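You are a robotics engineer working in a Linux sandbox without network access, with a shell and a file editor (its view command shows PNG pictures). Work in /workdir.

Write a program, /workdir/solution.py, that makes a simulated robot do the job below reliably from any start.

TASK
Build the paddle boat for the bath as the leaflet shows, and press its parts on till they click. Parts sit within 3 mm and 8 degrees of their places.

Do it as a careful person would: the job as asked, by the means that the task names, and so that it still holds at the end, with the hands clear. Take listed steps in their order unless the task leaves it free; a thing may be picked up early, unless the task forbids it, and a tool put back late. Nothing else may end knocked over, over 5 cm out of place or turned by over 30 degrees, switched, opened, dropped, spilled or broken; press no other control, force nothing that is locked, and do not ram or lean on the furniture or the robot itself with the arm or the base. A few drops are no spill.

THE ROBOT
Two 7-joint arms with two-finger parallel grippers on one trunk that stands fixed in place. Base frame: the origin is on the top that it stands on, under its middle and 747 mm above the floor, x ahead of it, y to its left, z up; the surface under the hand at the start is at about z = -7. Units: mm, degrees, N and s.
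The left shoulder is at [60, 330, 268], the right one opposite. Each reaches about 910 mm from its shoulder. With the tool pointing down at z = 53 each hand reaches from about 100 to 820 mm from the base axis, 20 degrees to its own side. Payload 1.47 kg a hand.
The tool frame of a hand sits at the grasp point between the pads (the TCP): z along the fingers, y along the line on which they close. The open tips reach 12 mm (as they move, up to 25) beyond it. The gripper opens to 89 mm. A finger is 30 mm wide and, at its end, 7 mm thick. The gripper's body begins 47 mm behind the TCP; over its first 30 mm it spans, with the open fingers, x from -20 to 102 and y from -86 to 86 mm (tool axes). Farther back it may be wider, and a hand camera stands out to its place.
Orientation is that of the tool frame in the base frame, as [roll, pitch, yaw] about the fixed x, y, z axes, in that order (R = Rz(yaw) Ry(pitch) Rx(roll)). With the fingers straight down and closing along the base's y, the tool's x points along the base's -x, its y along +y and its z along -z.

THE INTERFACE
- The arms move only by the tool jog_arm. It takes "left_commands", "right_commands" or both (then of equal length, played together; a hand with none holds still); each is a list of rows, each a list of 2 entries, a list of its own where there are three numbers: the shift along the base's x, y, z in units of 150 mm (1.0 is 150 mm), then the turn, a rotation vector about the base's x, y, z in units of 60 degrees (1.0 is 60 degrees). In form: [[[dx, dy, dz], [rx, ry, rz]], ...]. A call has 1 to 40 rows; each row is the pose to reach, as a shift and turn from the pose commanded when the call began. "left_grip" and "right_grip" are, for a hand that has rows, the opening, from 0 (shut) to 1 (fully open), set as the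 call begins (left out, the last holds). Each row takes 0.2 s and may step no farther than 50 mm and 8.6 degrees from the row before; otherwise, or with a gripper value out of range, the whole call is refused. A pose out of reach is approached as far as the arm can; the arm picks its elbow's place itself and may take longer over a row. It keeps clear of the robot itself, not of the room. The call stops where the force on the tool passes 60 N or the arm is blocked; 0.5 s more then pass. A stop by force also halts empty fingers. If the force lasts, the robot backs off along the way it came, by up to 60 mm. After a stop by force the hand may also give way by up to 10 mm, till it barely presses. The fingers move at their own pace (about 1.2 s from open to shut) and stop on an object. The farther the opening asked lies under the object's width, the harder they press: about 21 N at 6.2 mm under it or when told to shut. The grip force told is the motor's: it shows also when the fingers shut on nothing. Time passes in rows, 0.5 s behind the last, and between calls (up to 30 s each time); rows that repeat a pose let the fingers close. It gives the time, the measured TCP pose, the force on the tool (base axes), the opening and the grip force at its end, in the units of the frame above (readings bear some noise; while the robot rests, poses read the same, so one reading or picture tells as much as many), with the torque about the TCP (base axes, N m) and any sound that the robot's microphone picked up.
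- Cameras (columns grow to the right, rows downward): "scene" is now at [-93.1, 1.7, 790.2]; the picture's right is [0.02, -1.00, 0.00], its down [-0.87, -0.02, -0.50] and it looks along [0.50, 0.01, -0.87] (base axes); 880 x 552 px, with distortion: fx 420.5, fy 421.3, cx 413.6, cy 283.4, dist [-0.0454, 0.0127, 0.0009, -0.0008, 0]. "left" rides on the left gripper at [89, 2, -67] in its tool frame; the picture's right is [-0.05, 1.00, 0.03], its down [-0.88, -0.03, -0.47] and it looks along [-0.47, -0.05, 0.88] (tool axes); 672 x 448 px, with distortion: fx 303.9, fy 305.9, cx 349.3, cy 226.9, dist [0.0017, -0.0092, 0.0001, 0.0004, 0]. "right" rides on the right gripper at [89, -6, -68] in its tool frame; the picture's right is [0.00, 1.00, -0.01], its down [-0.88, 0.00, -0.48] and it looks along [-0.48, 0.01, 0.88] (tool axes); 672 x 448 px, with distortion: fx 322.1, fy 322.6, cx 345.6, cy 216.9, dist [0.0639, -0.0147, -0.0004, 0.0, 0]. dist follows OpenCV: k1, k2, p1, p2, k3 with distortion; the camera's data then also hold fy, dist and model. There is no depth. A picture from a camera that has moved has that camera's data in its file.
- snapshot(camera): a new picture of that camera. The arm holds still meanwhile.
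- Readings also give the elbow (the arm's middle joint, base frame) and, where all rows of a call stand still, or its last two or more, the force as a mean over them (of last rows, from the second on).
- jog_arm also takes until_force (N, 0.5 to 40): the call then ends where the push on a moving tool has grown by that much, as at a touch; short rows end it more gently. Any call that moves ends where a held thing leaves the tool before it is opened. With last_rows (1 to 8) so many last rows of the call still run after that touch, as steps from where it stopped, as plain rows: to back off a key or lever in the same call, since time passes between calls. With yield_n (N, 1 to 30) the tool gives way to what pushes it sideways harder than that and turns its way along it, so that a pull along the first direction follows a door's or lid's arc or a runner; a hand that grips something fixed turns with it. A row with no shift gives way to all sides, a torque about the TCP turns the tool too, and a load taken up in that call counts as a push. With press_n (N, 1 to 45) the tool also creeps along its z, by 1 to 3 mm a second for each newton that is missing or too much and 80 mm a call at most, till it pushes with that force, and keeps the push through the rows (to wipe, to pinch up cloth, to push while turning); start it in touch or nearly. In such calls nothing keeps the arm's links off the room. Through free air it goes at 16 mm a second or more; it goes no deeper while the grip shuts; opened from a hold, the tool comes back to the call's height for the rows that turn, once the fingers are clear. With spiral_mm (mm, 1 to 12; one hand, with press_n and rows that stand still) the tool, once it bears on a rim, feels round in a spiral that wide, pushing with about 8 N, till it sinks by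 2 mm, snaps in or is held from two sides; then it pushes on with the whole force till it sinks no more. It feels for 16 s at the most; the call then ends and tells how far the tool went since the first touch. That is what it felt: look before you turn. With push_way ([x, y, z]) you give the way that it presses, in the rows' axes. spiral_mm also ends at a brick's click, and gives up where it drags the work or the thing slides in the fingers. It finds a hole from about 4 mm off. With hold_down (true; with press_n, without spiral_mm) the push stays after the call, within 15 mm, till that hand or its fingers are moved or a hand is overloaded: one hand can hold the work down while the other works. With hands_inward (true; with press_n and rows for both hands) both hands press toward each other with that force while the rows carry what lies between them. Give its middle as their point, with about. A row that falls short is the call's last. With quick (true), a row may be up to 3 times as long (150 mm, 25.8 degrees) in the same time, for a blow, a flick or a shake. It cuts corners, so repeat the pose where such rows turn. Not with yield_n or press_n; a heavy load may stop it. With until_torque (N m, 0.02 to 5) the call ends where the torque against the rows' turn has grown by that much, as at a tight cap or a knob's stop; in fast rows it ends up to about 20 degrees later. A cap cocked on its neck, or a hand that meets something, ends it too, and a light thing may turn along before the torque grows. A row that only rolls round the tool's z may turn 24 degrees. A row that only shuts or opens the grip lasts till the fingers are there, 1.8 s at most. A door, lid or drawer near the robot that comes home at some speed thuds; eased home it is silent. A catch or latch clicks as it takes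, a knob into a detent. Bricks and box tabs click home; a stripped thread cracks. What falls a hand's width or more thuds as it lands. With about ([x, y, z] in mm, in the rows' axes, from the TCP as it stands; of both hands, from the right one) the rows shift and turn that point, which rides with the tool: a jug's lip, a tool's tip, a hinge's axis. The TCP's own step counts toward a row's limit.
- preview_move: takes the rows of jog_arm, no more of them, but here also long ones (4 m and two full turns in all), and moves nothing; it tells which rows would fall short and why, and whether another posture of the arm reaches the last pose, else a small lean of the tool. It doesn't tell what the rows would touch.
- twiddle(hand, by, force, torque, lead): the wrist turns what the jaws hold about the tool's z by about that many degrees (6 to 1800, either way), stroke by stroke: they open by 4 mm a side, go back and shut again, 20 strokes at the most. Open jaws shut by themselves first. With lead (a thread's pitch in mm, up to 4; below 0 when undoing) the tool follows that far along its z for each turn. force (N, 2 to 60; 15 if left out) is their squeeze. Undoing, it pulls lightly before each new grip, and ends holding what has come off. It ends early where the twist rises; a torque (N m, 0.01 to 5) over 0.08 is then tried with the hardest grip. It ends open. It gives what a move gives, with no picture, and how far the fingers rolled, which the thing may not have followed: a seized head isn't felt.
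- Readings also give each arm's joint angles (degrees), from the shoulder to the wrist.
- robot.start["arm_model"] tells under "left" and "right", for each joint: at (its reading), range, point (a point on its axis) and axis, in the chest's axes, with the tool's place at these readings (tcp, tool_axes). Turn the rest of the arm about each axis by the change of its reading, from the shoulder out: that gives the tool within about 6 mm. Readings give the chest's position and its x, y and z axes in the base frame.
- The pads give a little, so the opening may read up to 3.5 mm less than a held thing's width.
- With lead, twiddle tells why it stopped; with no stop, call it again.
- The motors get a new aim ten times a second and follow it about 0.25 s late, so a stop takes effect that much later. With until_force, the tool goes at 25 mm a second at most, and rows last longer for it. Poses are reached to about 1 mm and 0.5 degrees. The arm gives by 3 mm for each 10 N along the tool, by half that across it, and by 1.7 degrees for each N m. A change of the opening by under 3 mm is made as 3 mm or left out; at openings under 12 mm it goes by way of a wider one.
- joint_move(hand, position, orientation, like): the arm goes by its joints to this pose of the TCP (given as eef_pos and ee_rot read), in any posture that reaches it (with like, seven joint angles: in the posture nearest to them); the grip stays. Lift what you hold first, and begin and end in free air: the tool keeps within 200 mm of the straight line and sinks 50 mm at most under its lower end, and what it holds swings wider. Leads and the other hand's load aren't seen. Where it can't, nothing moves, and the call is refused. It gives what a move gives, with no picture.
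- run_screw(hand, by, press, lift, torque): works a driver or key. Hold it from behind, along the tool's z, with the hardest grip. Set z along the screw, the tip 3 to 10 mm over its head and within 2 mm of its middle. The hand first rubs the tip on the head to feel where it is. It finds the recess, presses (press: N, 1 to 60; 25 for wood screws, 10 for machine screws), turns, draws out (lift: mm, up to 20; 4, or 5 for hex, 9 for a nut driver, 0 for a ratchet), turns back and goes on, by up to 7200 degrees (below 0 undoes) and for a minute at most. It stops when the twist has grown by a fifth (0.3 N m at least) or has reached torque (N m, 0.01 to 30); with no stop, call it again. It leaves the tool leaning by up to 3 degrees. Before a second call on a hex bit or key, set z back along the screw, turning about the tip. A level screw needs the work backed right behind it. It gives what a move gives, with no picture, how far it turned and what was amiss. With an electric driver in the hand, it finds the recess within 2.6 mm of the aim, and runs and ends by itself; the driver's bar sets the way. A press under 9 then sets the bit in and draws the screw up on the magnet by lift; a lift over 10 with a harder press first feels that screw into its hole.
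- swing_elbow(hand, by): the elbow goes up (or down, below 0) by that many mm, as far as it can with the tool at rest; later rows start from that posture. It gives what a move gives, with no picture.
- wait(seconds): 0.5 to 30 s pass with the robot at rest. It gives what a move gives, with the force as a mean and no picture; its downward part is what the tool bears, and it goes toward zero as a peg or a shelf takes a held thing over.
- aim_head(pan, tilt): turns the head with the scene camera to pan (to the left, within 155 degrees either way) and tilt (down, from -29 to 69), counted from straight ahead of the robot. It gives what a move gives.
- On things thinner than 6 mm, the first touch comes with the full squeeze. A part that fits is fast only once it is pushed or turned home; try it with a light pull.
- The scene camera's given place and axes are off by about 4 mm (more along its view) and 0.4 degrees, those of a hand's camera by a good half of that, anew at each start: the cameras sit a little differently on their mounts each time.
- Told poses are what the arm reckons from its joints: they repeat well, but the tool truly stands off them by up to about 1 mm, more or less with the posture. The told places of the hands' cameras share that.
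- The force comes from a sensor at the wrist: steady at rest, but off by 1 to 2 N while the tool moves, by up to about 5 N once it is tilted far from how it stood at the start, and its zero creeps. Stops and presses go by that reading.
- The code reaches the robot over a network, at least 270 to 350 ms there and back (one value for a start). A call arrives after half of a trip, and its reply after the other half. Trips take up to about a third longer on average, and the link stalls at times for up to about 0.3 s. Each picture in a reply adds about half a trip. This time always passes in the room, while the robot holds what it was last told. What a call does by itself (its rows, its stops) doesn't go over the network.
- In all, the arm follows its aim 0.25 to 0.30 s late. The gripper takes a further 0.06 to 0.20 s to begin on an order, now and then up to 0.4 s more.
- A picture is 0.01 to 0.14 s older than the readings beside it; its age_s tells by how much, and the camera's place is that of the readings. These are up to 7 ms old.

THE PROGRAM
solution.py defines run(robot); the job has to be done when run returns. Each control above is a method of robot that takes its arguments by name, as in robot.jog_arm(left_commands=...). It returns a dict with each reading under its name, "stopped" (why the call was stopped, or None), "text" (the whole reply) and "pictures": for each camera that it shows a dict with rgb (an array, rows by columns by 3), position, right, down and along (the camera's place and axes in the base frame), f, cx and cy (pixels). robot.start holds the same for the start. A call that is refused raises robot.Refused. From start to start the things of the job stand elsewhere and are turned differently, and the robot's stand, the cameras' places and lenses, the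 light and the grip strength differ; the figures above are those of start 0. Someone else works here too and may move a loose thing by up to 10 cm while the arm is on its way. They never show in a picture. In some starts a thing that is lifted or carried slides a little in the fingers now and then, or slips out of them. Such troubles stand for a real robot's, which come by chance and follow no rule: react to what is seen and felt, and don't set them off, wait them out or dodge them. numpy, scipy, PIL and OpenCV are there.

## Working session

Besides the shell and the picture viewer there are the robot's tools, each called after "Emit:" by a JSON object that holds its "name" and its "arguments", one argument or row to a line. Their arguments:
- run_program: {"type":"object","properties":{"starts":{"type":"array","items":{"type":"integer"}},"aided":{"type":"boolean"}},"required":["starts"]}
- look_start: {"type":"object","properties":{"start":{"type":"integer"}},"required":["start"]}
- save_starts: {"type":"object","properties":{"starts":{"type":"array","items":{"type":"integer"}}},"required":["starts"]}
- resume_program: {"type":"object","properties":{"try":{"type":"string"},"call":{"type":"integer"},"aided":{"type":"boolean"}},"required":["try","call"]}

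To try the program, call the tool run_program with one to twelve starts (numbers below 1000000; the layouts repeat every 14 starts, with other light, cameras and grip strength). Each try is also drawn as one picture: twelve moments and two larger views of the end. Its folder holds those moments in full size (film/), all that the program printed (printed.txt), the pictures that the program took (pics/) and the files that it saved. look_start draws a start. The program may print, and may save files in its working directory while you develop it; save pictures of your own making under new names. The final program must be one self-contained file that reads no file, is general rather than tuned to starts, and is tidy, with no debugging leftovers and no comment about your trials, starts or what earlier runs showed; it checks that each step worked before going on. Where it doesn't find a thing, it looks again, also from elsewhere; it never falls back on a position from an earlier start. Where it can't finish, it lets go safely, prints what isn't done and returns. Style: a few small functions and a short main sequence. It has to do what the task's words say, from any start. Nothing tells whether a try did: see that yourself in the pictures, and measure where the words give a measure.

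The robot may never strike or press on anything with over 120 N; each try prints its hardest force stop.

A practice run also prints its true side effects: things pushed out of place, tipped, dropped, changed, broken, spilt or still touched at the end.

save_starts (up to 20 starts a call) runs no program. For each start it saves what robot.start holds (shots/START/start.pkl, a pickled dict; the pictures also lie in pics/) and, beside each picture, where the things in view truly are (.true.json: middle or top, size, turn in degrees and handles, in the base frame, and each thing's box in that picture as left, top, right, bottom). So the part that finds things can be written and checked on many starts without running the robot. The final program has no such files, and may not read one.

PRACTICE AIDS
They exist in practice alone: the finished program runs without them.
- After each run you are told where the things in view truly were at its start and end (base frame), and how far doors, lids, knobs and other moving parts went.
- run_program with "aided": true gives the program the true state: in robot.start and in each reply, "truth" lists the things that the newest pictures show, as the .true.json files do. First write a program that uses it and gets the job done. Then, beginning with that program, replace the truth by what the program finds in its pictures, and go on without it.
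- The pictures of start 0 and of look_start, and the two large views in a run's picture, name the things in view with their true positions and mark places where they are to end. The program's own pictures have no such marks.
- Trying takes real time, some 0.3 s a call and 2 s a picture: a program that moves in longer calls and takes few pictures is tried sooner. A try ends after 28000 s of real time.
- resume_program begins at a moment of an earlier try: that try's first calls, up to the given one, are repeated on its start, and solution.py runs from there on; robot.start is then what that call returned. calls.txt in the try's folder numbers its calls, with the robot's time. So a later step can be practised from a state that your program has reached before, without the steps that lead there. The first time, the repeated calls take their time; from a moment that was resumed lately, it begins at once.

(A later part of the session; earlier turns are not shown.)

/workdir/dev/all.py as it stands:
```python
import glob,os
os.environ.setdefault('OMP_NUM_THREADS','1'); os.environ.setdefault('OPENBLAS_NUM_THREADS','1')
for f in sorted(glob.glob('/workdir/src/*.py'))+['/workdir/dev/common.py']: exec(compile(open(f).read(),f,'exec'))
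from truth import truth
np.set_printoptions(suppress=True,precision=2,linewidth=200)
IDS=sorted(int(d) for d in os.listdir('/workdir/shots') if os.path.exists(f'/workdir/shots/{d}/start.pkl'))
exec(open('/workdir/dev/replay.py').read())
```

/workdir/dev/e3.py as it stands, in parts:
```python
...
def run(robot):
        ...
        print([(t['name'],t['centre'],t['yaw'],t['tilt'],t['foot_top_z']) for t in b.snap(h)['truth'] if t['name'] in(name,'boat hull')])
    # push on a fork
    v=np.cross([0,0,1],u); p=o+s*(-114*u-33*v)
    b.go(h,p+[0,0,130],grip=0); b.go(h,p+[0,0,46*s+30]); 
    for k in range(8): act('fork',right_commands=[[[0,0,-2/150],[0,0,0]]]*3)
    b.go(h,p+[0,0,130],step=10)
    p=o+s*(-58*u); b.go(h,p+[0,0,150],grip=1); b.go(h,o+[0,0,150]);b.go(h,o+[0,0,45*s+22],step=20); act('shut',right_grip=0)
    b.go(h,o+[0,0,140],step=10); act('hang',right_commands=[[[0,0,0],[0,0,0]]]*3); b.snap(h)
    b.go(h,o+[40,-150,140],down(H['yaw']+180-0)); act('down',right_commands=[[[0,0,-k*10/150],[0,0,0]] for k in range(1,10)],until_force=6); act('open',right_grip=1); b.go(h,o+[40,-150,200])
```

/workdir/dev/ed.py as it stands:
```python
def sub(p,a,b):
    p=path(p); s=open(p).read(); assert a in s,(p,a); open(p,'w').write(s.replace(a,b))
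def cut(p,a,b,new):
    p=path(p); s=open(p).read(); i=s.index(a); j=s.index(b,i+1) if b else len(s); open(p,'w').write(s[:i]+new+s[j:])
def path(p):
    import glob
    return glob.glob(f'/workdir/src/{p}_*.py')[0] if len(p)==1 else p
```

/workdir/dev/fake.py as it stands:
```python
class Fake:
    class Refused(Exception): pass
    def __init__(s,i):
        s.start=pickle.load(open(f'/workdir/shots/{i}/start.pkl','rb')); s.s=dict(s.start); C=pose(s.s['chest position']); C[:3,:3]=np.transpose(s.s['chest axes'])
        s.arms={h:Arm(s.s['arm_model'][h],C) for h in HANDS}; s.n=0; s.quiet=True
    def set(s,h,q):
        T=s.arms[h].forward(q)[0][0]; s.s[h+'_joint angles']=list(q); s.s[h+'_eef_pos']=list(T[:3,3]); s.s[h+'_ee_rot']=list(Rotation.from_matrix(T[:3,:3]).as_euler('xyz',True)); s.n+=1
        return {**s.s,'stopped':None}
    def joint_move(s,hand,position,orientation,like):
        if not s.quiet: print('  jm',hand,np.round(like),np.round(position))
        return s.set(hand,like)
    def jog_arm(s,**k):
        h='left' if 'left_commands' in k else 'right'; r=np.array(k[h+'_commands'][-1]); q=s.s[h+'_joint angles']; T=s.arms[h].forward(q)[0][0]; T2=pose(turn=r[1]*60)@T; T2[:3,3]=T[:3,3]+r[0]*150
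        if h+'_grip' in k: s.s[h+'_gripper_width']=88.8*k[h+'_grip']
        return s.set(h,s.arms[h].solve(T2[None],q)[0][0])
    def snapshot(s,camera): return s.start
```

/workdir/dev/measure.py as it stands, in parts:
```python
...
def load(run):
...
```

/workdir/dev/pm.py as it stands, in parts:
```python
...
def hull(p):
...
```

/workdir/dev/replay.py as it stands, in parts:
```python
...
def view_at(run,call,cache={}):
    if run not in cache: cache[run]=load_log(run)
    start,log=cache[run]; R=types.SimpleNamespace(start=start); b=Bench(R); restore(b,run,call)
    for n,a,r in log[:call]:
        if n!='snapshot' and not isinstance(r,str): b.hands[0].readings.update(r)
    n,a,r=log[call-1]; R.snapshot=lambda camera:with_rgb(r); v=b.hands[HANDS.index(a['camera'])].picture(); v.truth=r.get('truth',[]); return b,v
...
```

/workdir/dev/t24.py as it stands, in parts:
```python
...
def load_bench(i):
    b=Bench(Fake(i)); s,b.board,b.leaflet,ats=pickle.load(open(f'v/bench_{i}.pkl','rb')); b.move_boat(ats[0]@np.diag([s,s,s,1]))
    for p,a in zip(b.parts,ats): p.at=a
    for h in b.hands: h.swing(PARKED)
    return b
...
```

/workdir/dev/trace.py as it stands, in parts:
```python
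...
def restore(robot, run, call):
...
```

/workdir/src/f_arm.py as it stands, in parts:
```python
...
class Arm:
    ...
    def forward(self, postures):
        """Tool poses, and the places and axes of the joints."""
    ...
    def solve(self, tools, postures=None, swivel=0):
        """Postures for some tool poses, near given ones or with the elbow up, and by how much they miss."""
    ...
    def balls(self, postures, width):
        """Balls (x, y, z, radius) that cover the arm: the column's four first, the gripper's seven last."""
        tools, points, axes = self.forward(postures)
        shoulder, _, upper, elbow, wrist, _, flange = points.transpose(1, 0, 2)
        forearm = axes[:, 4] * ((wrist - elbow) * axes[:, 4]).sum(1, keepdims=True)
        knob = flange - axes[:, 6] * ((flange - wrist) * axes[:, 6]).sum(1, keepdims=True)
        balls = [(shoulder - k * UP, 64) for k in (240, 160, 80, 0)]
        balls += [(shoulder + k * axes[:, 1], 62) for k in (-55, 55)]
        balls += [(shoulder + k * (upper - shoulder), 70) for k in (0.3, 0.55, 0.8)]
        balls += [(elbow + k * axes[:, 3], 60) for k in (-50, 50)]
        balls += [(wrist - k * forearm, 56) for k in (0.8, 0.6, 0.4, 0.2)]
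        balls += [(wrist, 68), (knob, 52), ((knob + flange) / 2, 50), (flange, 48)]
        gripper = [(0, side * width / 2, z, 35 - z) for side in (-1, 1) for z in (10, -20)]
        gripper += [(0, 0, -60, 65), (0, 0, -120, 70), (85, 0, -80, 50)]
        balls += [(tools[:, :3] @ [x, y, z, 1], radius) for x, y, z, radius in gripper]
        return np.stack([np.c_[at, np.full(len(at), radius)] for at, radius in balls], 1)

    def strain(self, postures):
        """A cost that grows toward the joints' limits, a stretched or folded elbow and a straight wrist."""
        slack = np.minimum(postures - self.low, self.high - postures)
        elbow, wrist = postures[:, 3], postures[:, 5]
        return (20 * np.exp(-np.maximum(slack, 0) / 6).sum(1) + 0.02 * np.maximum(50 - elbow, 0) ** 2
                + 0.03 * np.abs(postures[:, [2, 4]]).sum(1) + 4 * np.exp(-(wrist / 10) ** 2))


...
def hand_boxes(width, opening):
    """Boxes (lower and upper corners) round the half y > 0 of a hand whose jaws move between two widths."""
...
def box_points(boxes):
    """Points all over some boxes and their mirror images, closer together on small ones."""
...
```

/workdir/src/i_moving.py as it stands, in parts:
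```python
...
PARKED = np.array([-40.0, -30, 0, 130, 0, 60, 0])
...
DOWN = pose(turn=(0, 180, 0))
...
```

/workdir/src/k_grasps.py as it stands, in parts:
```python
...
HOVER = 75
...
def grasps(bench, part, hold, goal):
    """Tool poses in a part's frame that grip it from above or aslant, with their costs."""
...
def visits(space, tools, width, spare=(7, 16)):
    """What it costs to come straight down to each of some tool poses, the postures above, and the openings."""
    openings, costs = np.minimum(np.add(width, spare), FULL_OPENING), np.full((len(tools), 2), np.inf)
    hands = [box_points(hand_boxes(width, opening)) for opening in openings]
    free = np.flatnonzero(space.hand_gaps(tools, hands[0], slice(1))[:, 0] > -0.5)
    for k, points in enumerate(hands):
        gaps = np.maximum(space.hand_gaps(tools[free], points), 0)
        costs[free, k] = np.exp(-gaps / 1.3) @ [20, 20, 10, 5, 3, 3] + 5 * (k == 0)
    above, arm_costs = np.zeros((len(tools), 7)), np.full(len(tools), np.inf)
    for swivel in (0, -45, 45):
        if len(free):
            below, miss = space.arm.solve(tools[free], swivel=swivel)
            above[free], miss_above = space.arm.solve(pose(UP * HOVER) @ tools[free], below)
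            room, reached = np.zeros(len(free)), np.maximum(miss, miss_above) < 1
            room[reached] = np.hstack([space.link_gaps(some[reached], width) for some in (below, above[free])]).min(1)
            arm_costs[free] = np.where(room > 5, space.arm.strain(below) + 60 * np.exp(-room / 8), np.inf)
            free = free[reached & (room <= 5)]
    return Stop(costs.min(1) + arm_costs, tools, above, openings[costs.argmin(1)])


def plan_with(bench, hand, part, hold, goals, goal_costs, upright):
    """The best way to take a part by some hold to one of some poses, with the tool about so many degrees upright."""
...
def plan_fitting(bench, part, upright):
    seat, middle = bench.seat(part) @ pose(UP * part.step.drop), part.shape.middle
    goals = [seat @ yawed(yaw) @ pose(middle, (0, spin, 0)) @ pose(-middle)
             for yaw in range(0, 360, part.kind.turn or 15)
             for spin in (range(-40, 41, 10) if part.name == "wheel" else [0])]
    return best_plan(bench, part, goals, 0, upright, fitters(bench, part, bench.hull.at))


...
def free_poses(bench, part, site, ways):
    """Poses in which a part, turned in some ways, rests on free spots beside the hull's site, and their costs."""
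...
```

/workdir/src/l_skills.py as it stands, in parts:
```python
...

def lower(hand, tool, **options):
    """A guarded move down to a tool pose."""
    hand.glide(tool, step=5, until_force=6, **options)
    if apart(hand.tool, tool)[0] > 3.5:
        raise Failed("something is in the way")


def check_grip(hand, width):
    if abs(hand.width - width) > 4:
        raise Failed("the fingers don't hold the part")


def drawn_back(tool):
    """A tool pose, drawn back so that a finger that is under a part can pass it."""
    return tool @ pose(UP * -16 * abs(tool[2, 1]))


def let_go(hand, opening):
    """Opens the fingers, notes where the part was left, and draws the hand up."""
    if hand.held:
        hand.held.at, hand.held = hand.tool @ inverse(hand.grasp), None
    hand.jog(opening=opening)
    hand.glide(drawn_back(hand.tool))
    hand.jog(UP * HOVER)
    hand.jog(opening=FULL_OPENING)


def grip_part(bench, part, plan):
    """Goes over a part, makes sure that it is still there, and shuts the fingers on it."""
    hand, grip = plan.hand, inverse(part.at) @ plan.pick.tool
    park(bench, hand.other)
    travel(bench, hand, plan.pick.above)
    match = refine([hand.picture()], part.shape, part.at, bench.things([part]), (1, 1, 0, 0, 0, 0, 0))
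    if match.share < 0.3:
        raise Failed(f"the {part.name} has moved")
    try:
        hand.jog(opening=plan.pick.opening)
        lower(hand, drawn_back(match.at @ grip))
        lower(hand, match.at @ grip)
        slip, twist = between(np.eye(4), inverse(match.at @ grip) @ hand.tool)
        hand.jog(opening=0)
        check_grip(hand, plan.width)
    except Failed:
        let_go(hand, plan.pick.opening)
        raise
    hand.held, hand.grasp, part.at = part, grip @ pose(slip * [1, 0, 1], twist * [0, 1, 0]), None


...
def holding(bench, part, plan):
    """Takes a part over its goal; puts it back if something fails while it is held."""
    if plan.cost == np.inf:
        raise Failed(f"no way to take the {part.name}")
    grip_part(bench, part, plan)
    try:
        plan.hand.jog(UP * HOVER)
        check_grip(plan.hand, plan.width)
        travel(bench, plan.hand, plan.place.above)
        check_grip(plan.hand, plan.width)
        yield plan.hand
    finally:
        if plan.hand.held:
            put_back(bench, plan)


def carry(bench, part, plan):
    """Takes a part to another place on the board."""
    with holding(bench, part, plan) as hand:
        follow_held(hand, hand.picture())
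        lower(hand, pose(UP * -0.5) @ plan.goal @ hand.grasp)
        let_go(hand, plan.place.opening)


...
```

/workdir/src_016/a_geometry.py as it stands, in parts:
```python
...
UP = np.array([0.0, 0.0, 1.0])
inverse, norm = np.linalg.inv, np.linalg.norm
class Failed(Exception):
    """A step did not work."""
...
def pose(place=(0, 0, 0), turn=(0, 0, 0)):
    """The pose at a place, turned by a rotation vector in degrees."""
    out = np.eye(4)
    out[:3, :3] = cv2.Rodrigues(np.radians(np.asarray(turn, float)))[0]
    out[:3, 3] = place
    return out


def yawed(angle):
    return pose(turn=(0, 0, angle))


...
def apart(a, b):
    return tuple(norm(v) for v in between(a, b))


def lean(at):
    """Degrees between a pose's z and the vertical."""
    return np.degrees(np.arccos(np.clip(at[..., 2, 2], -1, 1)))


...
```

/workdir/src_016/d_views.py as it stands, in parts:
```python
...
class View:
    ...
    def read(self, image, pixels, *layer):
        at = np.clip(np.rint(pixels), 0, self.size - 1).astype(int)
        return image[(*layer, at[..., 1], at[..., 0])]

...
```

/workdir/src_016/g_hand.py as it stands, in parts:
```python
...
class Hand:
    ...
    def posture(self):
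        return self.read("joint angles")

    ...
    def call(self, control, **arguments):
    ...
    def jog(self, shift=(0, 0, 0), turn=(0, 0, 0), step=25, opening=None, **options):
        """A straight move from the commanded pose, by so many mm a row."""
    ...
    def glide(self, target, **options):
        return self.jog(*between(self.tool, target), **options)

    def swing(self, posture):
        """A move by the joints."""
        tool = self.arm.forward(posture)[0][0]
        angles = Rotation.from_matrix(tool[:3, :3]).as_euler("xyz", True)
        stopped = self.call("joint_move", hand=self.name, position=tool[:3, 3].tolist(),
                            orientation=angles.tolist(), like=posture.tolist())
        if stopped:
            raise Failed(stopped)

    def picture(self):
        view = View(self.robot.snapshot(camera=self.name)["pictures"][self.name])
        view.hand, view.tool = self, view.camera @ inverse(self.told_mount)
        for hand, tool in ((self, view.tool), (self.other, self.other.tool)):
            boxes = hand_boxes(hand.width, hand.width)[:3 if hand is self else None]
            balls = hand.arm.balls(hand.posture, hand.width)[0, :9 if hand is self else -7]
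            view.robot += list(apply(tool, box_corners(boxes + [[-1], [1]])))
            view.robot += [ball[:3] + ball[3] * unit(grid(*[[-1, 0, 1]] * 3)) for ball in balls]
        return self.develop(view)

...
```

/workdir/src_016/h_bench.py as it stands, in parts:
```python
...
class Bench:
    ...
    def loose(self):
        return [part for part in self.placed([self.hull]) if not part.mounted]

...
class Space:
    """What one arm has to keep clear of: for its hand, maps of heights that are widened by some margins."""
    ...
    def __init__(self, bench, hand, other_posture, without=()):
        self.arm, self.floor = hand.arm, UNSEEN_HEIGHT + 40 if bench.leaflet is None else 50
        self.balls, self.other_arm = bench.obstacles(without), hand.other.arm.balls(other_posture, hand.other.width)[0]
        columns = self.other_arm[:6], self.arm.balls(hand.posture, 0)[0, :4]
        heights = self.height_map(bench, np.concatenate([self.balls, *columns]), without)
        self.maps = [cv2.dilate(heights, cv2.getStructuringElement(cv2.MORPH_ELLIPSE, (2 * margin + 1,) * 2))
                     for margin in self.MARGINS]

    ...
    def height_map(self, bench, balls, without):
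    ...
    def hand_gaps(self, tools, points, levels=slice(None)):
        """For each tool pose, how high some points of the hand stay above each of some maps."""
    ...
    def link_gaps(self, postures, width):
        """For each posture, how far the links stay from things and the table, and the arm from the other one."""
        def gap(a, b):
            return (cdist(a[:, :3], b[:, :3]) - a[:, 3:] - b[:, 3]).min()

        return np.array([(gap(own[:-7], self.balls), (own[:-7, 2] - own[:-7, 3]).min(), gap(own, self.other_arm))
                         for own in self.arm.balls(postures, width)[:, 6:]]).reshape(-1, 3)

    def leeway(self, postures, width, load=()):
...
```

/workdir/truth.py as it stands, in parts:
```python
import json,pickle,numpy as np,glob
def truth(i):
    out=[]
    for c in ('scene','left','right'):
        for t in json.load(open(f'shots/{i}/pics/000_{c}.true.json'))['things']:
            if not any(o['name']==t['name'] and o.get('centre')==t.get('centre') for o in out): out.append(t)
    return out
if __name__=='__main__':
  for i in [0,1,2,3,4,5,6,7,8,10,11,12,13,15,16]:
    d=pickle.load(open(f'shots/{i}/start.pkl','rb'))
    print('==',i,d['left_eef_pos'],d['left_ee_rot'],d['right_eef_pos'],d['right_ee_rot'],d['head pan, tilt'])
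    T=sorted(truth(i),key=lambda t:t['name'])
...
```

```bash
cd /workdir && python3 - <<'E'
import pickle,re
o=pickle.load(open('runs/018_start0/probe.pkl','rb'))
print(o[0][-1][:700]); print(o[-1][-1][:700])
rows={}
for who,roll,op,az,ln,z,t in o:
    m=re.search(r'row (\d+): ([^;]*); short by ([\d.]+)',t)
    s='-' if not m else (f"{60+float(m[3]):.0f}" if m[1]=='2' else 'r1')+('b' if 'body' in m[2] else 'o' if 'other' in m[2] else '?')
    rows.setdefault((who,roll,op,az),{}).setdefault(ln,[]).append(s)
for k,v in rows.items(): print(k,{a:' '.join(b) for a,b in v.items()})
print({m[2] for x in o if (m:=re.search(r'row (\d+): ([^;]*); short by ([\d.]+)',x[-1]))})
E
```

```text
left hand would fall short: row 2 (row 2: the arm would meet the robot's body; short by 125.0 mm and 0.0 degrees; no clear posture reaches the last pose from here)
right hand would fall short: row 2 (row 2: the arm would meet the robot's body; short by 81.0 mm and 0.0 degrees; no clear posture reaches the last pose from here)
('own', 0, 30, 0) {0: '185b 171? 140?', 20: '97b 105b 105b', 35: '85b 110b 110b', 50: '80b 111b 105b', 65: '65b 111b 105b'}
('own', 0, 30, 50) {0: '185b 171? 140?', 20: '111? 129b 116b', 35: '105b 118b 118b', 50: '99b 119b 115b', 65: '90b 119b 115b'}
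('own', 0, 88.8, 0) {0: '180? 175? 139?', 20: '96b 98b 94b', 35: '73b 86b 75b', 50: '64b 86b 75b', 65: '- 85b 75b'}
('own', 45, 30, 0) {0: '194b 170? 138?', 20: '118? 118b 118b', 35: '101b 120b 113b', 50: '97b 120b 108b', 65: '99b 117b 107b'}
('own', 45, 30, 50) {0: '183b 179? 139?', 20: '107? 107b 105b', 35: '90b 108b 110b', 50: '88b 114b 115b', 65: '88b 118b 118b'}
('own', 45, 88.8, 0) {0: '178? 175? 137?', 20: '121? 127b 113b', 35: '119b 124b 110b', 50: '118b 119b 105b', 65: '110b 110b 97b'}
('own', 90, 30, 0) {0: 'r1b r1? r1?', 20: 'r1? r1? r1?', 35: 'r1? r1? r1?', 50: 'r1? r1? r1?', 65: 'r1? r1? r1?'}
('own', 90, 30, 50) {0: '180? 175? 139?', 20: '115b 113b 113b', 35: '105b 115b 113b', 50: '101b 115b 104b', 65: '102b 115b 107b'}
('own', 90, 88.8, 0) {0: 'r1b r1? r1?', 20: 'r1? r1? r1?', 35: 'r1? r1? r1?', 50: 'r1? r1? r1?', 65: 'r1? r1? r1?'}
('own', 150, 30, 0) {0: 'r1b 258b 227b', 20: '207b 185b 149b', 35: '139b 120b 148b', 50: '94b 117b 113b', 65: '93b 116b 105b'}
('own', 150, 30, 50) {0: 'r1? r1? r1?', 20: 'r1? r1? r1?', 35: 'r1? r1? 130b', 50: '107b 119b 116b', 65: '102b 119b 119b'}
('own', 150, 88.8, 0) {0: 'r1b 258b 229b', 20: '207b 185b 150b', 35: '139b 120b 149b', 50: '107b 108b 113b', 65: '102b 102b 93b'}
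('other', 0, 30, 0) {0: '169o 169o 165o', 25: '85o 105b 118o', 50: '79b 110b 105b'}
('other', 0, 30, -45) {25: '101b 113b 127o', 50: '90b 118b 113b'}
('other', 0, 30, -90) {25: '144b 144o 163o', 50: '135b 135b 121b'}
('other', 0, 88.8, 0) {0: '169o 169o 165o', 25: '85o 91o 118o', 50: '66b 90b 77b'}
('other', 0, 88.8, -45) {25: '108b 124b 127o', 50: '96b 124b 110b'}
('other', 0, 88.8, -90) {25: '160b 149b 163o', 50: '146b 146b 133b'}
('other', 90, 30, 0) {0: '185o 188o 183o', 25: '122b 115b 112o', 50: '99b 115b 102b'}
('other', 90, 30, -45) {25: '193? 226? 259?', 50: '99b 116b 104b'}
('other', 90, 30, -90) {25: '180b 168b 162o', 50: '155b 141b 141b'}
('other', 90, 88.8, 0) {0: '185o 188o 183o', 25: '135b 137b 124b', 50: '124b 124b 112b'}
('other', 90, 88.8, -45) {25: '193? 226? 258?', 50: '121b 121b 108b'}
('other', 90, 88.8, -90) {25: '180b 168b 162o', 50: '155b 141b 141b'}
{'joint 2, 7 at its end (1 is at the shoulder)', "the arm would meet the robot's body", 'joint 2, 4 at its end (1 is at the shoulder)', 'joint 7 at its end (1 is at the shoulder)', 'joint 4 at its end (1 is at the shoulder)', 'the arm would meet the other arm'}
```

```bash
cd /workdir && cat > dev/t49.py <<'E'
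__name__='x'; exec(open('dev/t24.py').read())
import re
b=load_bench(0); L,R=b.hands; S=L.arm.shoulder*[1,1,0]
def tool(place, az, ln, roll): return pose(place) @ yawed(az) @ pose(turn=(0, ln, 0)) @ yawed(180) @ DOWN @ yawed(roll)
o=pickle.load(open('runs/018_start0/probe.pkl','rb')); rows={}
gap=lambda a,b:(cdist(a[:, :3], b[:, :3]) - a[:, 3:] - b[:, 3])
for who,roll,op,az,ln,z,t in o:
    m=re.search(r'row (\d+): ([^;]*); short by ([\d.]+)',t)
    if not m or m[1]!='2' or 'meet' not in m[2]: continue
    r=60+float(m[3]); h=L if who=='own' else R
    T=tool(S+[r,0,z],az,ln,roll) if who=='own' else tool(S+r*np.array([0.866,-0.5,0])+UP*z,az-30,ln,roll)
    q,miss=h.arm.solve(T[None]); B=h.arm.balls(q,op)[0]; O=L.arm.balls(PARKED if who=='other' else q,88)[0]
    foot=gap(B[-7:-3:2],np.array([[*S[:2],68,77]])).min()
    g=gap(B[6:],O) if who=='other' else gap(B[-3:],O[:6])
    sp=Space(b,h,PARKED); hm=sp.hand_gaps(pose(UP*200)@T[None],box_points(hand_boxes(op,op)))[0]
    rows.setdefault((who,roll,op,az),{}).setdefault(ln,[]).append(f"{foot:.0f}/{g.min():.0f}{'b' if 'body' in m[2] else 'o'}{'H' if hm[0]<0 else ''}")
for k,v in rows.items(): print(k,{a:' '.join(b) for a,b in v.items()})
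E
python3 dev/t49.py
```

```text
('own', 0, 30, 0) {0: '177/119bH', 20: '82/66bH 54/46b 20/10b', 35: '2/-6bH 7/16bH 6/21b', 50: '-4/-1bH 5/29bH -0/25b', 65: '-17/-9bH 3/40bH -1/31bH'}
('own', 0, 30, 50) {0: '166/119bH', 20: '62/59bH 31/20b', 35: '10/4bH 4/14bH 4/19b', 50: '3/6bH 4/25bH -0/23bH', 65: '-6/3bH 2/34bH -0/28bH'}
('own', 0, 88.8, 0) {20: '87/67bH 61/42b 29/4b', 35: '10/-5bH -7/-8bH -16/-13b', 50: '-6/-17bH -9/4bH -17/-4b', 65: '-11/14bH -18/2bH'}
('own', 45, 30, 0) {0: '160/118bH', 20: '39/42b 8/14b', 35: '4/10b 6/26b 2/23b', 50: '-2/15bH 5/38bH -2/28b', 65: '-1/25bH 3/45bH -1/33b'}
('own', 45, 30, 50) {0: '177/119bH', 20: '74/46bH 39/13b', 35: '17/7bH 5/4bH 4/11b', 50: '3/-5bH 8/20bH 6/23bH', 65: '1/1bH 10/33bH 7/30bH'}
('own', 45, 88.8, 0) {20: '19/39bH -2/12b', 35: '3/28bH -4/30bH -8/21b', 50: '2/36bH -6/37bH -5/25b', 65: '-3/36bH -9/39bH -3/23bH'}
('own', 90, 30, 50) {20: '88/77b 65/51b 34/18b', 35: '9/4bH 4/11b 5/14b', 50: '3/8bH 4/21bH -1/12b', 65: '3/14bH 4/30bH 4/20b'}
('own', 150, 30, 0) {0: '150/76bH 119/45b', 20: '105/57bH 75/40b 39/2b', 35: '40/18bH 9/4b 38/28b', 50: '-1/2bH 5/27b 4/21b', 65: '-3/19bH 4/44bH -2/31b'}
('own', 150, 30, 50) {35: '14/30b', 50: '5/13bH 1/25bH 1/24b', 65: '-1/14bH 0/34bH 5/31b'}
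('own', 150, 88.8, 0) {0: '139/76bH 109/47b', 20: '94/57bH 64/40b 33/3b', 35: '31/18bH 2/4b 34/28b', 50: '3/15bH -7/19b 6/21b', 65: '-1/28bH -10/31bH -5/19b'}
('other', 0, 30, 0) {0: '81/5o 70/8o 65/-7o', 25: '4/-24oH 3/1bH 15/1oH', 50: '-5/-23bH 4/12bH -0/2bH'}
('other', 0, 30, -45) {25: '8/-21bH 1/-2bH 14/-5oH', 50: '-4/-26bH 3/6bH -2/-4bH'}
('other', 0, 30, -90) {25: '43/10bH 30/7oH 48/-2oH', 50: '34/2bH 21/7bH 7/-12bH'}
('other', 0, 88.8, 0) {0: '85/5o 75/8o 70/-7o', 25: '12/-16oH -1/-13oH 22/1oH', 50: '-4/-26bH -5/0bH -16/-16bH'}
('other', 0, 88.8, -45) {25: '2/-28bH -4/-6bH -2/-10oH', 50: '-11/-32bH -8/-2bH -20/-20bH'}
('other', 0, 88.8, -90) {25: '32/-3bH 6/-7bH 19/-2oH', 50: '19/-16bH 3/-11bH -9/-29bH'}
('other', 90, 30, 0) {0: '81/21o 73/27o 67/9o', 25: '19/-2bH -3/-4bH -3/-11oH', 50: '-5/-14bH -3/6bH -10/-10bH'}
('other', 90, 30, -45) {50: '0/-16bH 3/6bH -2/-10bH'}
('other', 90, 30, -90) {25: '89/-10bH 68/-23bH 61/-28o', 50: '63/-15bH 41/-31bH 40/-23bH'}
('other', 90, 88.8, 0) {0: '54/21oH 44/27oH 38/9o', 25: '1/-14bH -9/-12bH -12/-22bH', 50: '-9/-5bH -14/-8bH -6/-13bH'}
('other', 90, 88.8, -45) {50: '1/-3bH -3/-6bH 3/-13bH'}
('other', 90, 88.8, -90) {25: '90/-10bH 72/-23bH 64/-28o', 50: '60/-15bH 44/-31bH 41/-23bH'}
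```

```bash
cd /workdir && python3 - <<'E'
exec(open('dev/ed.py').read())
sub('f','(shoulder + k * axes[:, 1], 62)','(shoulder + k * axes[:, 1], 74)')
sub('f','''        gripper = [(0, side * width / 2, z, 35 - z) for side in (-1, 1) for z in (10, -20)]
        gripper += [(0, 0, -60, 65), (0, 0, -120, 70), (85, 0, -80, 50)]''','''        gripper = [(0, 0, -120, 70), (0, 0, -60, 65), (85, 0, -80, 50)]
        gripper += [(0, side * width / 2, z, 35 - z) for z in (-20, 10) for side in (-1, 1)]''')
sub('f','''    def strain(self''','''    def drawn_back(self, tools):
        """Tool poses drawn back so that fingers which are under a part or at an arm's foot can go straight up."""
        at_foot = norm(np.abs(tools[..., :2, 3]) - np.abs(self.shoulder[:2]), axis=-1) < 145
        out = tools.copy()
        out[..., 3] -= tools[..., 2] * np.maximum(16 * np.abs(tools[..., 2, 1]), 45 * at_foot)[..., None]
        return out

    def strain(self''')
sub('h','''        columns = self.other_arm[:6], self.arm.balls(hand.posture, 0)[0, :4]
        heights = self.height_map(bench, np.concatenate([self.balls, *columns]), without)''','''        self.column = self.arm.balls(hand.posture, 0)[0, :4]
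        self.feet = np.array([(*(each.arm.shoulder - 200 * UP), 81) for each in bench.hands])
        heights = self.height_map(bench, np.r_[self.balls, self.column, self.other_arm[:4]], without)''')
sub('h','''how far the links stay from things and the table, and the arm from the other one."""''','''how far the links stay from things and the table, and the arm from the robot."""''')
sub('h','''(own[:-7, 2] - own[:-7, 3]).min(), gap(own, self.other_arm))
                         for own in self.arm.balls(postures, width)[:, 6:]]).reshape(-1, 3)''','''(own[:-7, 2] - own[:-7, 3]).min(),
                          gap(own, self.other_arm), gap(own[-7:-4], self.column), gap(own[-2:], self.feet))
                         for own in self.arm.balls(postures, width)[:, 6:]]).reshape(-1, 5)''')
sub('k','space.arm.solve(pose(UP * HOVER) @ tools[free], below)','space.arm.solve(pose(UP * HOVER) @ space.arm.drawn_back(tools[free]), below)')
cut('l','def drawn_back','def let_go','')
sub('l','hand.glide(drawn_back(hand.tool))\n    hand.jog(UP * HOVER)','lift(hand)')
sub('l','def let_go','''def lift(hand):
    hand.glide(hand.arm.drawn_back(hand.tool))
    hand.jog(UP * HOVER)


def let_go''')
sub('l','''        lower(hand, drawn_back(match.at @ grip))
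        lower(hand, match.at @ grip)
''','''        come_down(hand, match.at @ grip)
''')
sub('l','def check_grip','''def come_down(hand, tool):
    lower(hand, hand.arm.drawn_back(tool))
    lower(hand, tool)


def check_grip''')
sub('l','        plan.hand.jog(UP * HOVER)\n','        lift(plan.hand)\n')
sub('l','lower(hand, pose(UP * -0.5) @ plan.goal @ hand.grasp)','come_down(hand, pose(UP * -0.5) @ plan.goal @ hand.grasp)')
sub('l','''def lower(hand, tool, **options):''','''def lower(hand, tool):''')
sub('l','until_force=6, **options)','until_force=6)')
cut('g','    def swing','    def picture','''    def swing(self, posture):
        """A move by the joints or, if that is refused, along the same way in straight pieces."""
        tools = self.arm.forward(np.linspace(self.posture, posture, 7)[1:])[0]
        angles = Rotation.from_matrix(tools[-1, :3, :3]).as_euler("xyz", True)
        try:
            stopped = self.call("joint_move", hand=self.name, position=tools[-1, :3, 3].tolist(),
                                orientation=angles.tolist(), like=posture.tolist())
        except Failed:
            stopped = any(self.glide(tool) or max(apart(self.tool, tool)) > 15 for tool in tools)
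        if stopped:
            raise Failed(f"the {self.name} arm is held up")

''')
E
awk '$1>=690 && $1<=778' runs/017_start19/trace.txt | cut -c1-190; awk '$1>=197 && $1<=219' runs/017_start19/trace.txt | cut -c1-160;  awk '$1>=550 && $1<=572' runs/017_start19/trace.txt | cut -c1-160
```

```text
690      jog l [-1.6  0.4 -3.2] [ 0.2  0.5 -0. ] -> [404.2 214.9 149.2] F [-0.4  0.5  8.7] 0.0  
691      jog l [-1.4  1.2 -5.1] [ 0.1  0.3 -1. ] -> [405.3 215.6 148.9] F [-0.8  0.8 17.1] 0.0  
692      jog l [-3.9  0.7 -7. ] [0.3 0.3 0.2] -> [404.4 215.7 148. ] F [ 0.4  1.1 26.3] 0.0 snap 
695 CHECKPOINT flag
699 TAKE flag left cost 134 (23,17) lean 30/30 w 24.5 [196.2 367.4  13.2] L89 -> [373.6 467.9  13.1] L89 t 1477.7
702    grip_part flag 0.78 [-0.2  0.4  0. ] [-0. -0.  0.] err [-0.   0.8  0.2] lean 89/90
710 FAILED it found no way there; nothing moved ['holding', 'travel', 'swing', 'call']
724    fit_boat 0.67 [0.5 0.1 0. ] [-0.  -0.   0.4] err [0.4 0.5 0.6] lean 0/0
724 CHECKPOINT flag
729    settle flag 0.74 [ 1.4  1.9 -0.9] [-9.7  3.2 -1.2] err [0.8 0.2 1.4] lean 90/92
729 TAKE flag left cost 174 (5,1) lean 40/40 w 24.5 [197.8 369.2  11. ] L90 -> [323.2 514.1  13.1] L90 t 1550.1
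731    grip_part flag 0.83 [-0.1 -0.1  0. ] [-0.  0. -0.] err [0.7 0.1 1. ] lean 90/92
738    follow_held flag 0.00 [0. 0. 0.] [0. 0. 0.] err [0.7 0.3 0.7] lean 90/90
738    follow_held flag 0.00 [0. 0. 0.] [0. 0. 0.] err [0.7 0.3 0.7] lean 90/90
738 FAILED the flag has slid in the fingers ['mount', 'carry', 'follow_held']
741      jog l [ -0.   -0.  -75.5] [0 0 0] -> [197.  366.8  41. ] F [-3.   1.7  1.5] 25.0  stopped in row 16 (left hand): the force
751    fit_boat 0.68 [-0.   0.1  0. ] [ 0.  0. -0.] err [0.4 0.6 0.6] lean 0/0
751 CHECKPOINT flag
756    settle flag 0.78 [0.5 0.4 1.4] [-2.3 -1.8  0. ] err [0.4 0.7 1.2] lean 92/91
756 TAKE flag left cost 176 (14,2) lean 32/32 w 24.5 [198.4 369.7  11.2] L92 -> [354.7 440.2  14.1] L92 t 1611.7
758    grip_part flag 0.82 [-0.4 -0.2  0. ] [-0.  0. -0.] err [0.  0.5 1.2] lean 92/91
765    follow_held flag 0.68 [0.5 0.1 0. ] [0.  0.  0.3] err [-0.4  0.1  1.3] lean 92/91
774 TAKE flag left cost 311 (2,1) lean 1/1 w 24.5 [363.3 454.1  11.5] L91 -> [350.5 463.4  13.7] L91 t 1655.7
776    grip_part flag 0.84 [0.2 0.4 0. ] [ 0.  0. -0.] err [0.5 0.5 1.5] lean 91/90
197    follow_held cabin 0.59 [ 0.4  0.2 -0. ] [-0.  -0.   0.1] err [-0.1 -0.2  0.9] lean 0/1
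197    fit_boat 0.74 [-0.2 -0.6  0. ] [0.  0.  0.1] err [-0.2 -0.1  0.6] lean 0/0
198      jog l [  0.4  -0.3 -51.2] [ 0.4 -0.2  0.3] -> [368.9 115.2 103.4] F [-0.1  0.4  0. ] 54.4  
199    follow_held cabin 0.62 [0.  0.1 0. ] [ 0.  -0.  -0.1] err [-0.3  0.4  0. ] lean 0/1
199    fit_boat 0.68 [-0.3  0.3  0. ] [ 0.  -0.  -0.2] err [-0.5  0.2  0.6] lean 0/0
199    aim [368.7 115.3  79.9] True
201      jog l [  0.1  -0.2 -15.9] [ 0.1  0.1 -0.1] -> [369.5 115.1  82. ] F [-0.1  0.8  0.6] 54.4  stopped in row 11 (left hand): the force
202      jog l [ 0.  0. -2.] [0. 0. 0.] -> [369.7 114.9  81.8] F [-1.1  1.7  4.4] 54.4  
203      jog l [-0.9  0.9 -3.2] [ 0.2 -0.3 -0. ] -> [369.8 114.8  81.7] F [-1.4  0.4 10.1] 54.4  
209    fit_boat 0.80 [ 1.4 -0.4  0. ] [-0.   0.  -0.1] err [-0.1 -0.2  0.6] lean 0/0
209    HOME
213      jog l [-0. -0. -8.] [0 0 0] -> [369.1 112.4 100.6] F [-0.2  0.5  0.4] 0.0  stopped in row 4 (left hand): the force 
214      jog l [ 0.  0. -2.] [0. 0. 0.] -> [369.5 112.1 100.5] F [-1.4  1.5  4.4] 0.0  
215      jog l [-1.5  1.2 -3.2] [ 0.3 -0.1  0. ] -> [369.6 112.1 100.4] F [-0.7  1.4  9.3] 0.0  
216      jog l [-2.6  2.  -5.1] [1.  0.3 0. ] -> [369.3 112.  100.5] F [ 0.8 -0.6 16.3] 0.0  
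217      jog l [-2.9  2.6 -7. ] [ 0.5  1.  -0.2] -> [369.1 111.5  99.9] F [ 0.6 -2.  27.6] 0.0  
218      jog l [-2.7  3.1 -7. ] [ 0.7  0.4 -0.1] -> [369.2 112.   99.6] F [ 0.5 -3.1 37.9] 0.0  
219      jog l [-2.8  2.4 -7. ] [0.7 0.5 0.1] -> [369.5 112.3  99.3] F [-1.6 -2.  51.5] 0.0 snap 
550      jog l [ -0.6   0.7 -58.2] [-0.2  0.   0.3] -> [363.6  97.  161.2] F [-0.5  0.5  0.2] 29.4  
551    follow_held crown 0.88 [-0.  0.  0.] [ 0. -0. -0.] err [0.2 0.5 0.1] lean 0/0
551    fit_boat 0.69 [-0.  -0.3  0. ] [-0.  0.  0.] err [-0.2 -0.   0.6] lean 0/0
551    aim [364.1  95.6 144.4] True
553      jog l [ -0.3   0.2 -10.2] [-0.2 -0.1 -0.3] -> [364.7  95.2 147. ] F [-0.5  0.7  0.7] 29.4  stopped in row 7 (left hand): the force 
554      jog l [ 0.  0. -2.] [0. 0. 0.] -> [364.9  95.1 146.9] F [-1.7  1.4  4.2] 29.4  
555      jog l [-1.   0.5 -3.2] [-0.1 -0.2 -0. ] -> [364.8  94.9 146.8] F [-1.4  2.9  9.3] 29.4  
556      jog l [-0.8  1.2 -2.5] [-0.1  0.1  0. ] -> [364.6  95.  146.8] F [-0.9  1.5 11.9] 29.4  
562    fit_boat 0.74 [-0.1 -0.4  0. ] [-0.   0.  -0.1] err [-0.3 -0.4  0.6] lean 0/0
562    HOME
566      jog l [-0. -0. -8.] [0 0 0] -> [364.9  94.3 156.8] F [-0.3  0.3  0.8] 0.0  stopped in row 4 (left hand): the force 
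567      jog l [ 0.  0. -2.] [0. 0. 0.] -> [365.2  94.1 156.7] F [-0.8  1.   3.7] 0.0  
568      jog l [-1.   0.8 -3.2] [0.2 0.2 0. ] -> [365.   93.9 156.6] F [-0.1  0.6  8.3] 0.0  
569      jog l [-1.1  1.7 -5.1] [-0.1  0.5  0. ] -> [365.5  94.  156.7] F [-0.7  1.  16.6] 0.0  
570      jog l [-2.5  2.3 -7. ] [ 0.3 -0.   0.2] -> [365.3  94.4 156.5] F [-0.7 -0.4 27. ] 0.0  
571      jog l [-2.5  1.7 -7. ] [0.9 0.7 0.2] -> [365.3  94.3 156.3] F [-0.4 -0.8 36.6] 0.0  
572      jog l [-2.6  1.6 -7. ] [ 0.5  0.5 -0.3] -> [364.8  93.9 154.9] F [ 0.  -0.5 46.8] 0.0 snap, pop 
```

```bash
cd /workdir && grep -l pop runs/*/trace.txt; grep -h -A2 pop runs/*/trace.txt | cut -c1-170; cat > dev/t50.py <<'E'
exec(open('dev/all.py').read())
b,v=view_at('017_start19',738); cv2.imwrite('v/a.png',np.hstack([v.rgb,v.rgb*v.open[...,None]])[...,::-1])
S=pickle.load(open('runs/017_start19/states.pkl','rb')); print(list(S))
restore(b,'017_start19',840); p=b.parts[-1]; print(p.at,b.hull.at,b.scale,[q.name for q in b.loose()])
t0=time.time(); pl=plan_fitting(b,p,25); print('fit',pl.cost)
standing,costs=free_poses(b,p,b.hull.at,[pose()]); print(costs.min(),np.unique(standing[:,:2,3].round(-1),axis=0)[::6])
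for dz in (0,5):
  for hold in p.kind.holds:
    for h in b.hands:
        g,c=grasps(b,p,hold,standing[0]); pk=visits(Space(b,h,PARKED,[p]),p.at@g,hold.width*b.scale) if len(g) else None
        pl=plan_with(b,h,p,hold,pose(UP*dz)@standing,costs,25); print(dz,hold.width,h.name,len(g),pk and np.isfinite(pk.cost).sum(),pl.cost, pk and np.unique(np.degrees(np.arccos(-g[np.isfinite(pk.cost),2,2])).round()))
E
python3 dev/t50.py
```

```text
runs/017_start19/trace.txt
572      jog l [-2.6  1.6 -7. ] [ 0.5  0.5 -0.3] -> [364.8  93.9 154.9] F [ 0.  -0.5 46.8] 0.0 snap, pop 
573      jog l [ 9.6 -8.5 29.4] [-1.6 -2.  -0.3] -> [364.6  94.2 155.4] F [-0.1  1.2  2.4] 0.0 snap 
575 CHECKPOINT roof
[63, 159, 184, 222, 247, 282, 338, 394, 440, 482, 510, 534, 575, 601, 657, 695, 724, 751, 830, 908, 987]
[[ -0.61   0.15   0.78 348.16]
 [  0.76  -0.15   0.63 456.05]
 [  0.2    0.98  -0.02  13.78]
 [  0.     0.     0.     1.  ]] [[  0.29  -0.96  -0.   373.47]
 [  0.96   0.29  -0.   114.76]
 [  0.    -0.     1.     5.08]
 [  0.     0.     0.     1.  ]] 1.0225911340046816 ['flag']
fit inf
0.07513983732669763 [[190.  60.]
 [200. 150.]
 [210.  60.]
 [210. 240.]
 [220. 220.]
 [230. 310.]
 [360. 520.]
 [370. 520.]
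 [410. 400.]
 [430. 410.]
 [450. 470.]]
0 15.8 left 0 None inf None
0 15.8 right 0 None inf None
0 38.2 left 1470 0 inf []
0 38.2 right 1470 0 inf []
0 24 left 1470 581 inf [90.]
0 24 right 1470 0 inf []
5 15.8 left 0 None inf None
5 15.8 right 0 None inf None
5 38.2 left 1470 0 inf []
5 38.2 right 1470 0 inf []
5 24 left 1470 581 inf [90.]
5 24 right 1470 0 inf []
```

View /workdir/v/a.png

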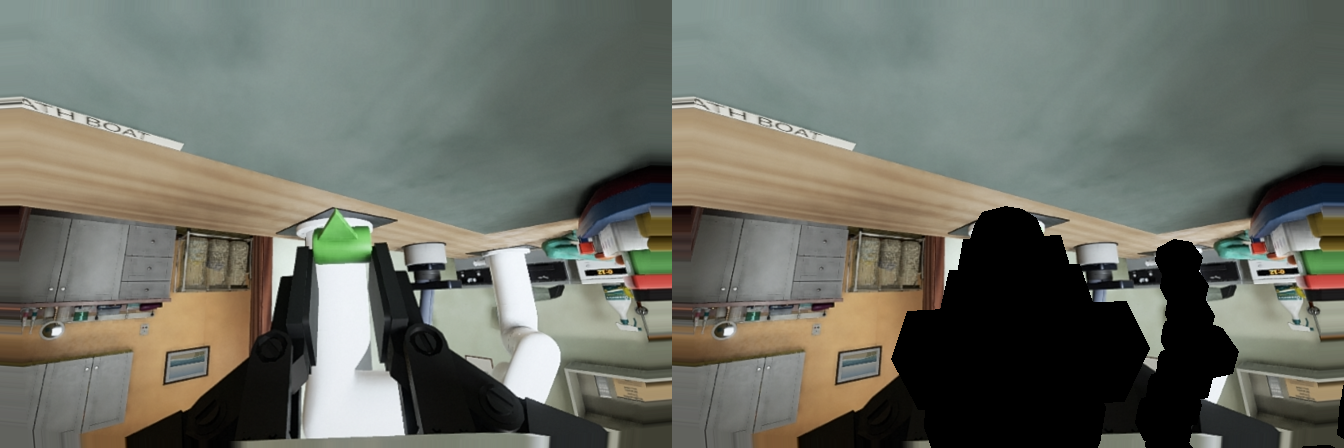

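```bash
cd /workdir && python3 - <<'E'
exec(open('dev/all.py').read())
for f in sorted(glob.glob('v/bench_*.pkl')):
    a=pickle.load(open(f,'rb'))[3][-1]; print(f,round(np.degrees(np.arctan2(-a[2,0],abs(a[2,1]))),1),end='; ')
print()
for f in sorted(glob.glob('runs/*/states.pkl')):
    S=pickle.load(open(f,'rb')); out=[]
    for c,s in S.items():
        a=s[3][-1][0]
        if a is not None and lean(a)>45:
            v=round(np.degrees(np.arctan2(-a[2,0],abs(a[2,1]))),1)
            if not out or out[-1][1]!=v: out.append((c,float(v)))
    print(f,out)
s,log=pickle.load(open('runs/017_start19/log.pkl','rb')); last=None
for k,(n,a,r) in enumerate(log):
    if n=='snapshot':
        for t in r['truth']:
            if t['name']=='boat flag':
                v={x:t[x] for x in t if x not in('box','name','boxes')}
                if v!=last and v['centre'][2]<30: print(k+1,v)
                last=v
E
grep "TAKE flag" runs/*/trace.txt | cut -c1-170 | head
```

```text
v/bench_0.pkl 0.9; v/bench_1.pkl -1.4; v/bench_10.pkl 2.8; v/bench_11.pkl 2.3; v/bench_12.pkl 2.5; v/bench_13.pkl 1.4; v/bench_3.pkl 1.0; v/bench_4.pkl -0.9; v/bench_5.pkl -1.0; v/bench_6.pkl 2.5; v/bench_7.pkl 1.9; 
runs/011_start1/states.pkl [(63, 0.4)]
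runs/011_start2/states.pkl [(64, 1.1), (170, -0.3), (311, 1.3)]
runs/014_start1/states.pkl [(61, 0.8), (675, 0.5), (860, -13.3), (938, -13.4)]
runs/014_start4/states.pkl [(67, -0.6), (522, 1.1)]
runs/015_start16/states.pkl [(62, 0.2), (181, 0.0), (319, 1.8), (361, 2.0), (817, 2.5)]
runs/015_start27/states.pkl [(64, 1.6)]
runs/016_start34/states.pkl [(132, 4.2), (216, -2.3), (308, -0.6)]
runs/017_start0/states.pkl [(64, 1.8)]
runs/017_start19/states.pkl [(63, 0.2), (724, -0.2), (751, -10.4), (830, -11.8), (908, -13.0), (987, -13.6)]
runs/017_start25/states.pkl [(65, 0.4)]
runs/017_start27/states.pkl [(66, 0.8)]
7 {'centre': [196.0, 367.0, 13.0], 'size': [39.0, 16.0, 25.0], 'yaw': -110.0, 'tilt': 90, 'foot_top_z': [5.0, 21.0]}
721 {'centre': [197.0, 369.0, 10.0], 'size': [39.0, 16.0, 25.0], 'yaw': -111.0, 'tilt': 92, 'foot_top_z': [-2.0, 23.0]}
748 {'centre': [198.0, 369.0, 10.0], 'size': [39.0, 16.0, 25.0], 'yaw': -112.0, 'tilt': 91, 'foot_top_z': [-2.0, 23.0]}
772 {'centre': [363.0, 454.0, 10.0], 'size': [39.0, 16.0, 25.0], 'yaw': -172.0, 'tilt': 90, 'foot_top_z': [-2.0, 23.0]}
790 {'centre': [364.0, 455.0, 10.0], 'size': [39.0, 16.0, 25.0], 'yaw': 98.0, 'tilt': 90, 'foot_top_z': [-2.0, 23.0]}
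808 {'centre': [364.0, 453.0, 10.0], 'size': [39.0, 16.0, 25.0], 'yaw': 158.0, 'tilt': 90, 'foot_top_z': [-2.0, 23.0]}
827 {'centre': [364.0, 455.0, 10.0], 'size': [39.0, 16.0, 25.0], 'yaw': 128.0, 'tilt': 90, 'foot_top_z': [-2.0, 23.0]}
850 {'centre': [364.0, 454.0, 10.0], 'size': [39.0, 16.0, 25.0], 'yaw': 128.0, 'tilt': 90, 'foot_top_z': [-2.0, 23.0]}
868 {'centre': [364.0, 454.0, 10.0], 'size': [39.0, 16.0, 25.0], 'yaw': 37.0, 'tilt': 90, 'foot_top_z': [-2.0, 23.0]}
886 {'centre': [364.0, 454.0, 10.0], 'size': [39.0, 16.0, 25.0], 'yaw': 37.0, 'tilt': 90, 'foot_top_z': [-2.0, 23.0]}
905 {'centre': [364.0, 454.0, 10.0], 'size': [39.0, 16.0, 25.0], 'yaw': 157.0, 'tilt': 90, 'foot_top_z': [-2.0, 23.0]}
929 {'centre': [369.0, 527.0, 10.0], 'size': [39.0, 16.0, 25.0], 'yaw': -143.0, 'tilt': 90, 'foot_top_z': [-2.0, 23.0]}
947 {'centre': [370.0, 528.0, 10.0], 'size': [39.0, 16.0, 25.0], 'yaw': -142.0, 'tilt': 90, 'foot_top_z': [-2.0, 23.0]}
965 {'centre': [370.0, 528.0, 10.0], 'size': [39.0, 16.0, 25.0], 'yaw': 99.0, 'tilt': 90, 'foot_top_z': [-2.0, 23.0]}
984 {'centre': [370.0, 527.0, 10.0], 'size': [39.0, 16.0, 25.0], 'yaw': 158.0, 'tilt': 90, 'foot_top_z': [-2.0, 23.0]}
1008 {'centre': [370.0, 528.0, 10.0], 'size': [39.0, 16.0, 25.0], 'yaw': 99.0, 'tilt': 90, 'foot_top_z': [-2.0, 23.0]}
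1026 {'centre': [370.0, 527.0, 10.0], 'size': [39.0, 16.0, 25.0], 'yaw': 158.0, 'tilt': 90, 'foot_top_z': [-2.0, 23.0]}
1044 {'centre': [369.0, 527.0, 10.0], 'size': [39.0, 16.0, 25.0], 'yaw': -171.0, 'tilt': 90, 'foot_top_z': [-2.0, 23.0]}
runs/012_start1/trace.txt:67 TAKE flag right cost 1004 (0,1) lean 0/0 w 25.4 [439.9 -54.6  14.8] L90 -> [270.6   9.3  14.5] L90 t 120.0
runs/012_start1/trace.txt:86 TAKE flag left cost 1003 (1,1) lean 2/2 w 25.4 [256.1  18.7  15.5] L89 -> [270.5   9.3  14.5] L89 t 164.3
runs/014_start1/trace.txt:751 TAKE flag left cost 76 (12,33) lean 40/50 w 40.6 [439.8 -54.7  14.8] L90 -> [289.1  12.8 118.4] L0 t 1458.1
runs/014_start1/trace.txt:787 TAKE flag right cost 144 (2,0) lean 3/3 w 25.5 [447.  -63.7  10. ] L90 -> [499.6 -23.7  20.1] L90 t 1536.0
runs/014_start1/trace.txt:806 TAKE flag right cost 295 (0,1) lean 7/7 w 25.5 [485.9 -31.4  13.6] L89 -> [485.6 -15.7  14.6] L89 t 1583.5
runs/014_start1/trace.txt:822 TAKE flag left cost 446 (0,0) lean 4/4 w 25.5 [484.6 -33.5  11.7] L91 -> [485.6 -15.7  14.1] L91 t 1623.1
runs/014_start1/trace.txt:841 TAKE flag left cost 596 (1,1) lean 4/4 w 25.5 [484.9 -33.3  12.4] L92 -> [485.7 -15.7  14.4] L92 t 1669.8
runs/014_start1/trace.txt:865 TAKE flag right cost 145 (0,0) lean 2/2 w 25.5 [485.4 -33.4  12.6] L92 -> [485.6 -15.6  14.2] L92 t 1720.8
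runs/014_start1/trace.txt:884 TAKE flag right cost 295 (1,1) lean 4/4 w 25.5 [485.3 -33.7  11.4] L91 -> [485.6 -15.7  14. ] L91 t 1763.4
runs/014_start1/trace.txt:900 TAKE flag left cost 446 (0,0) lean 4/4 w 25.5 [485.4 -32.5  11.6] L91 -> [485.6 -15.7  14.1] L91 t 1800.8
```

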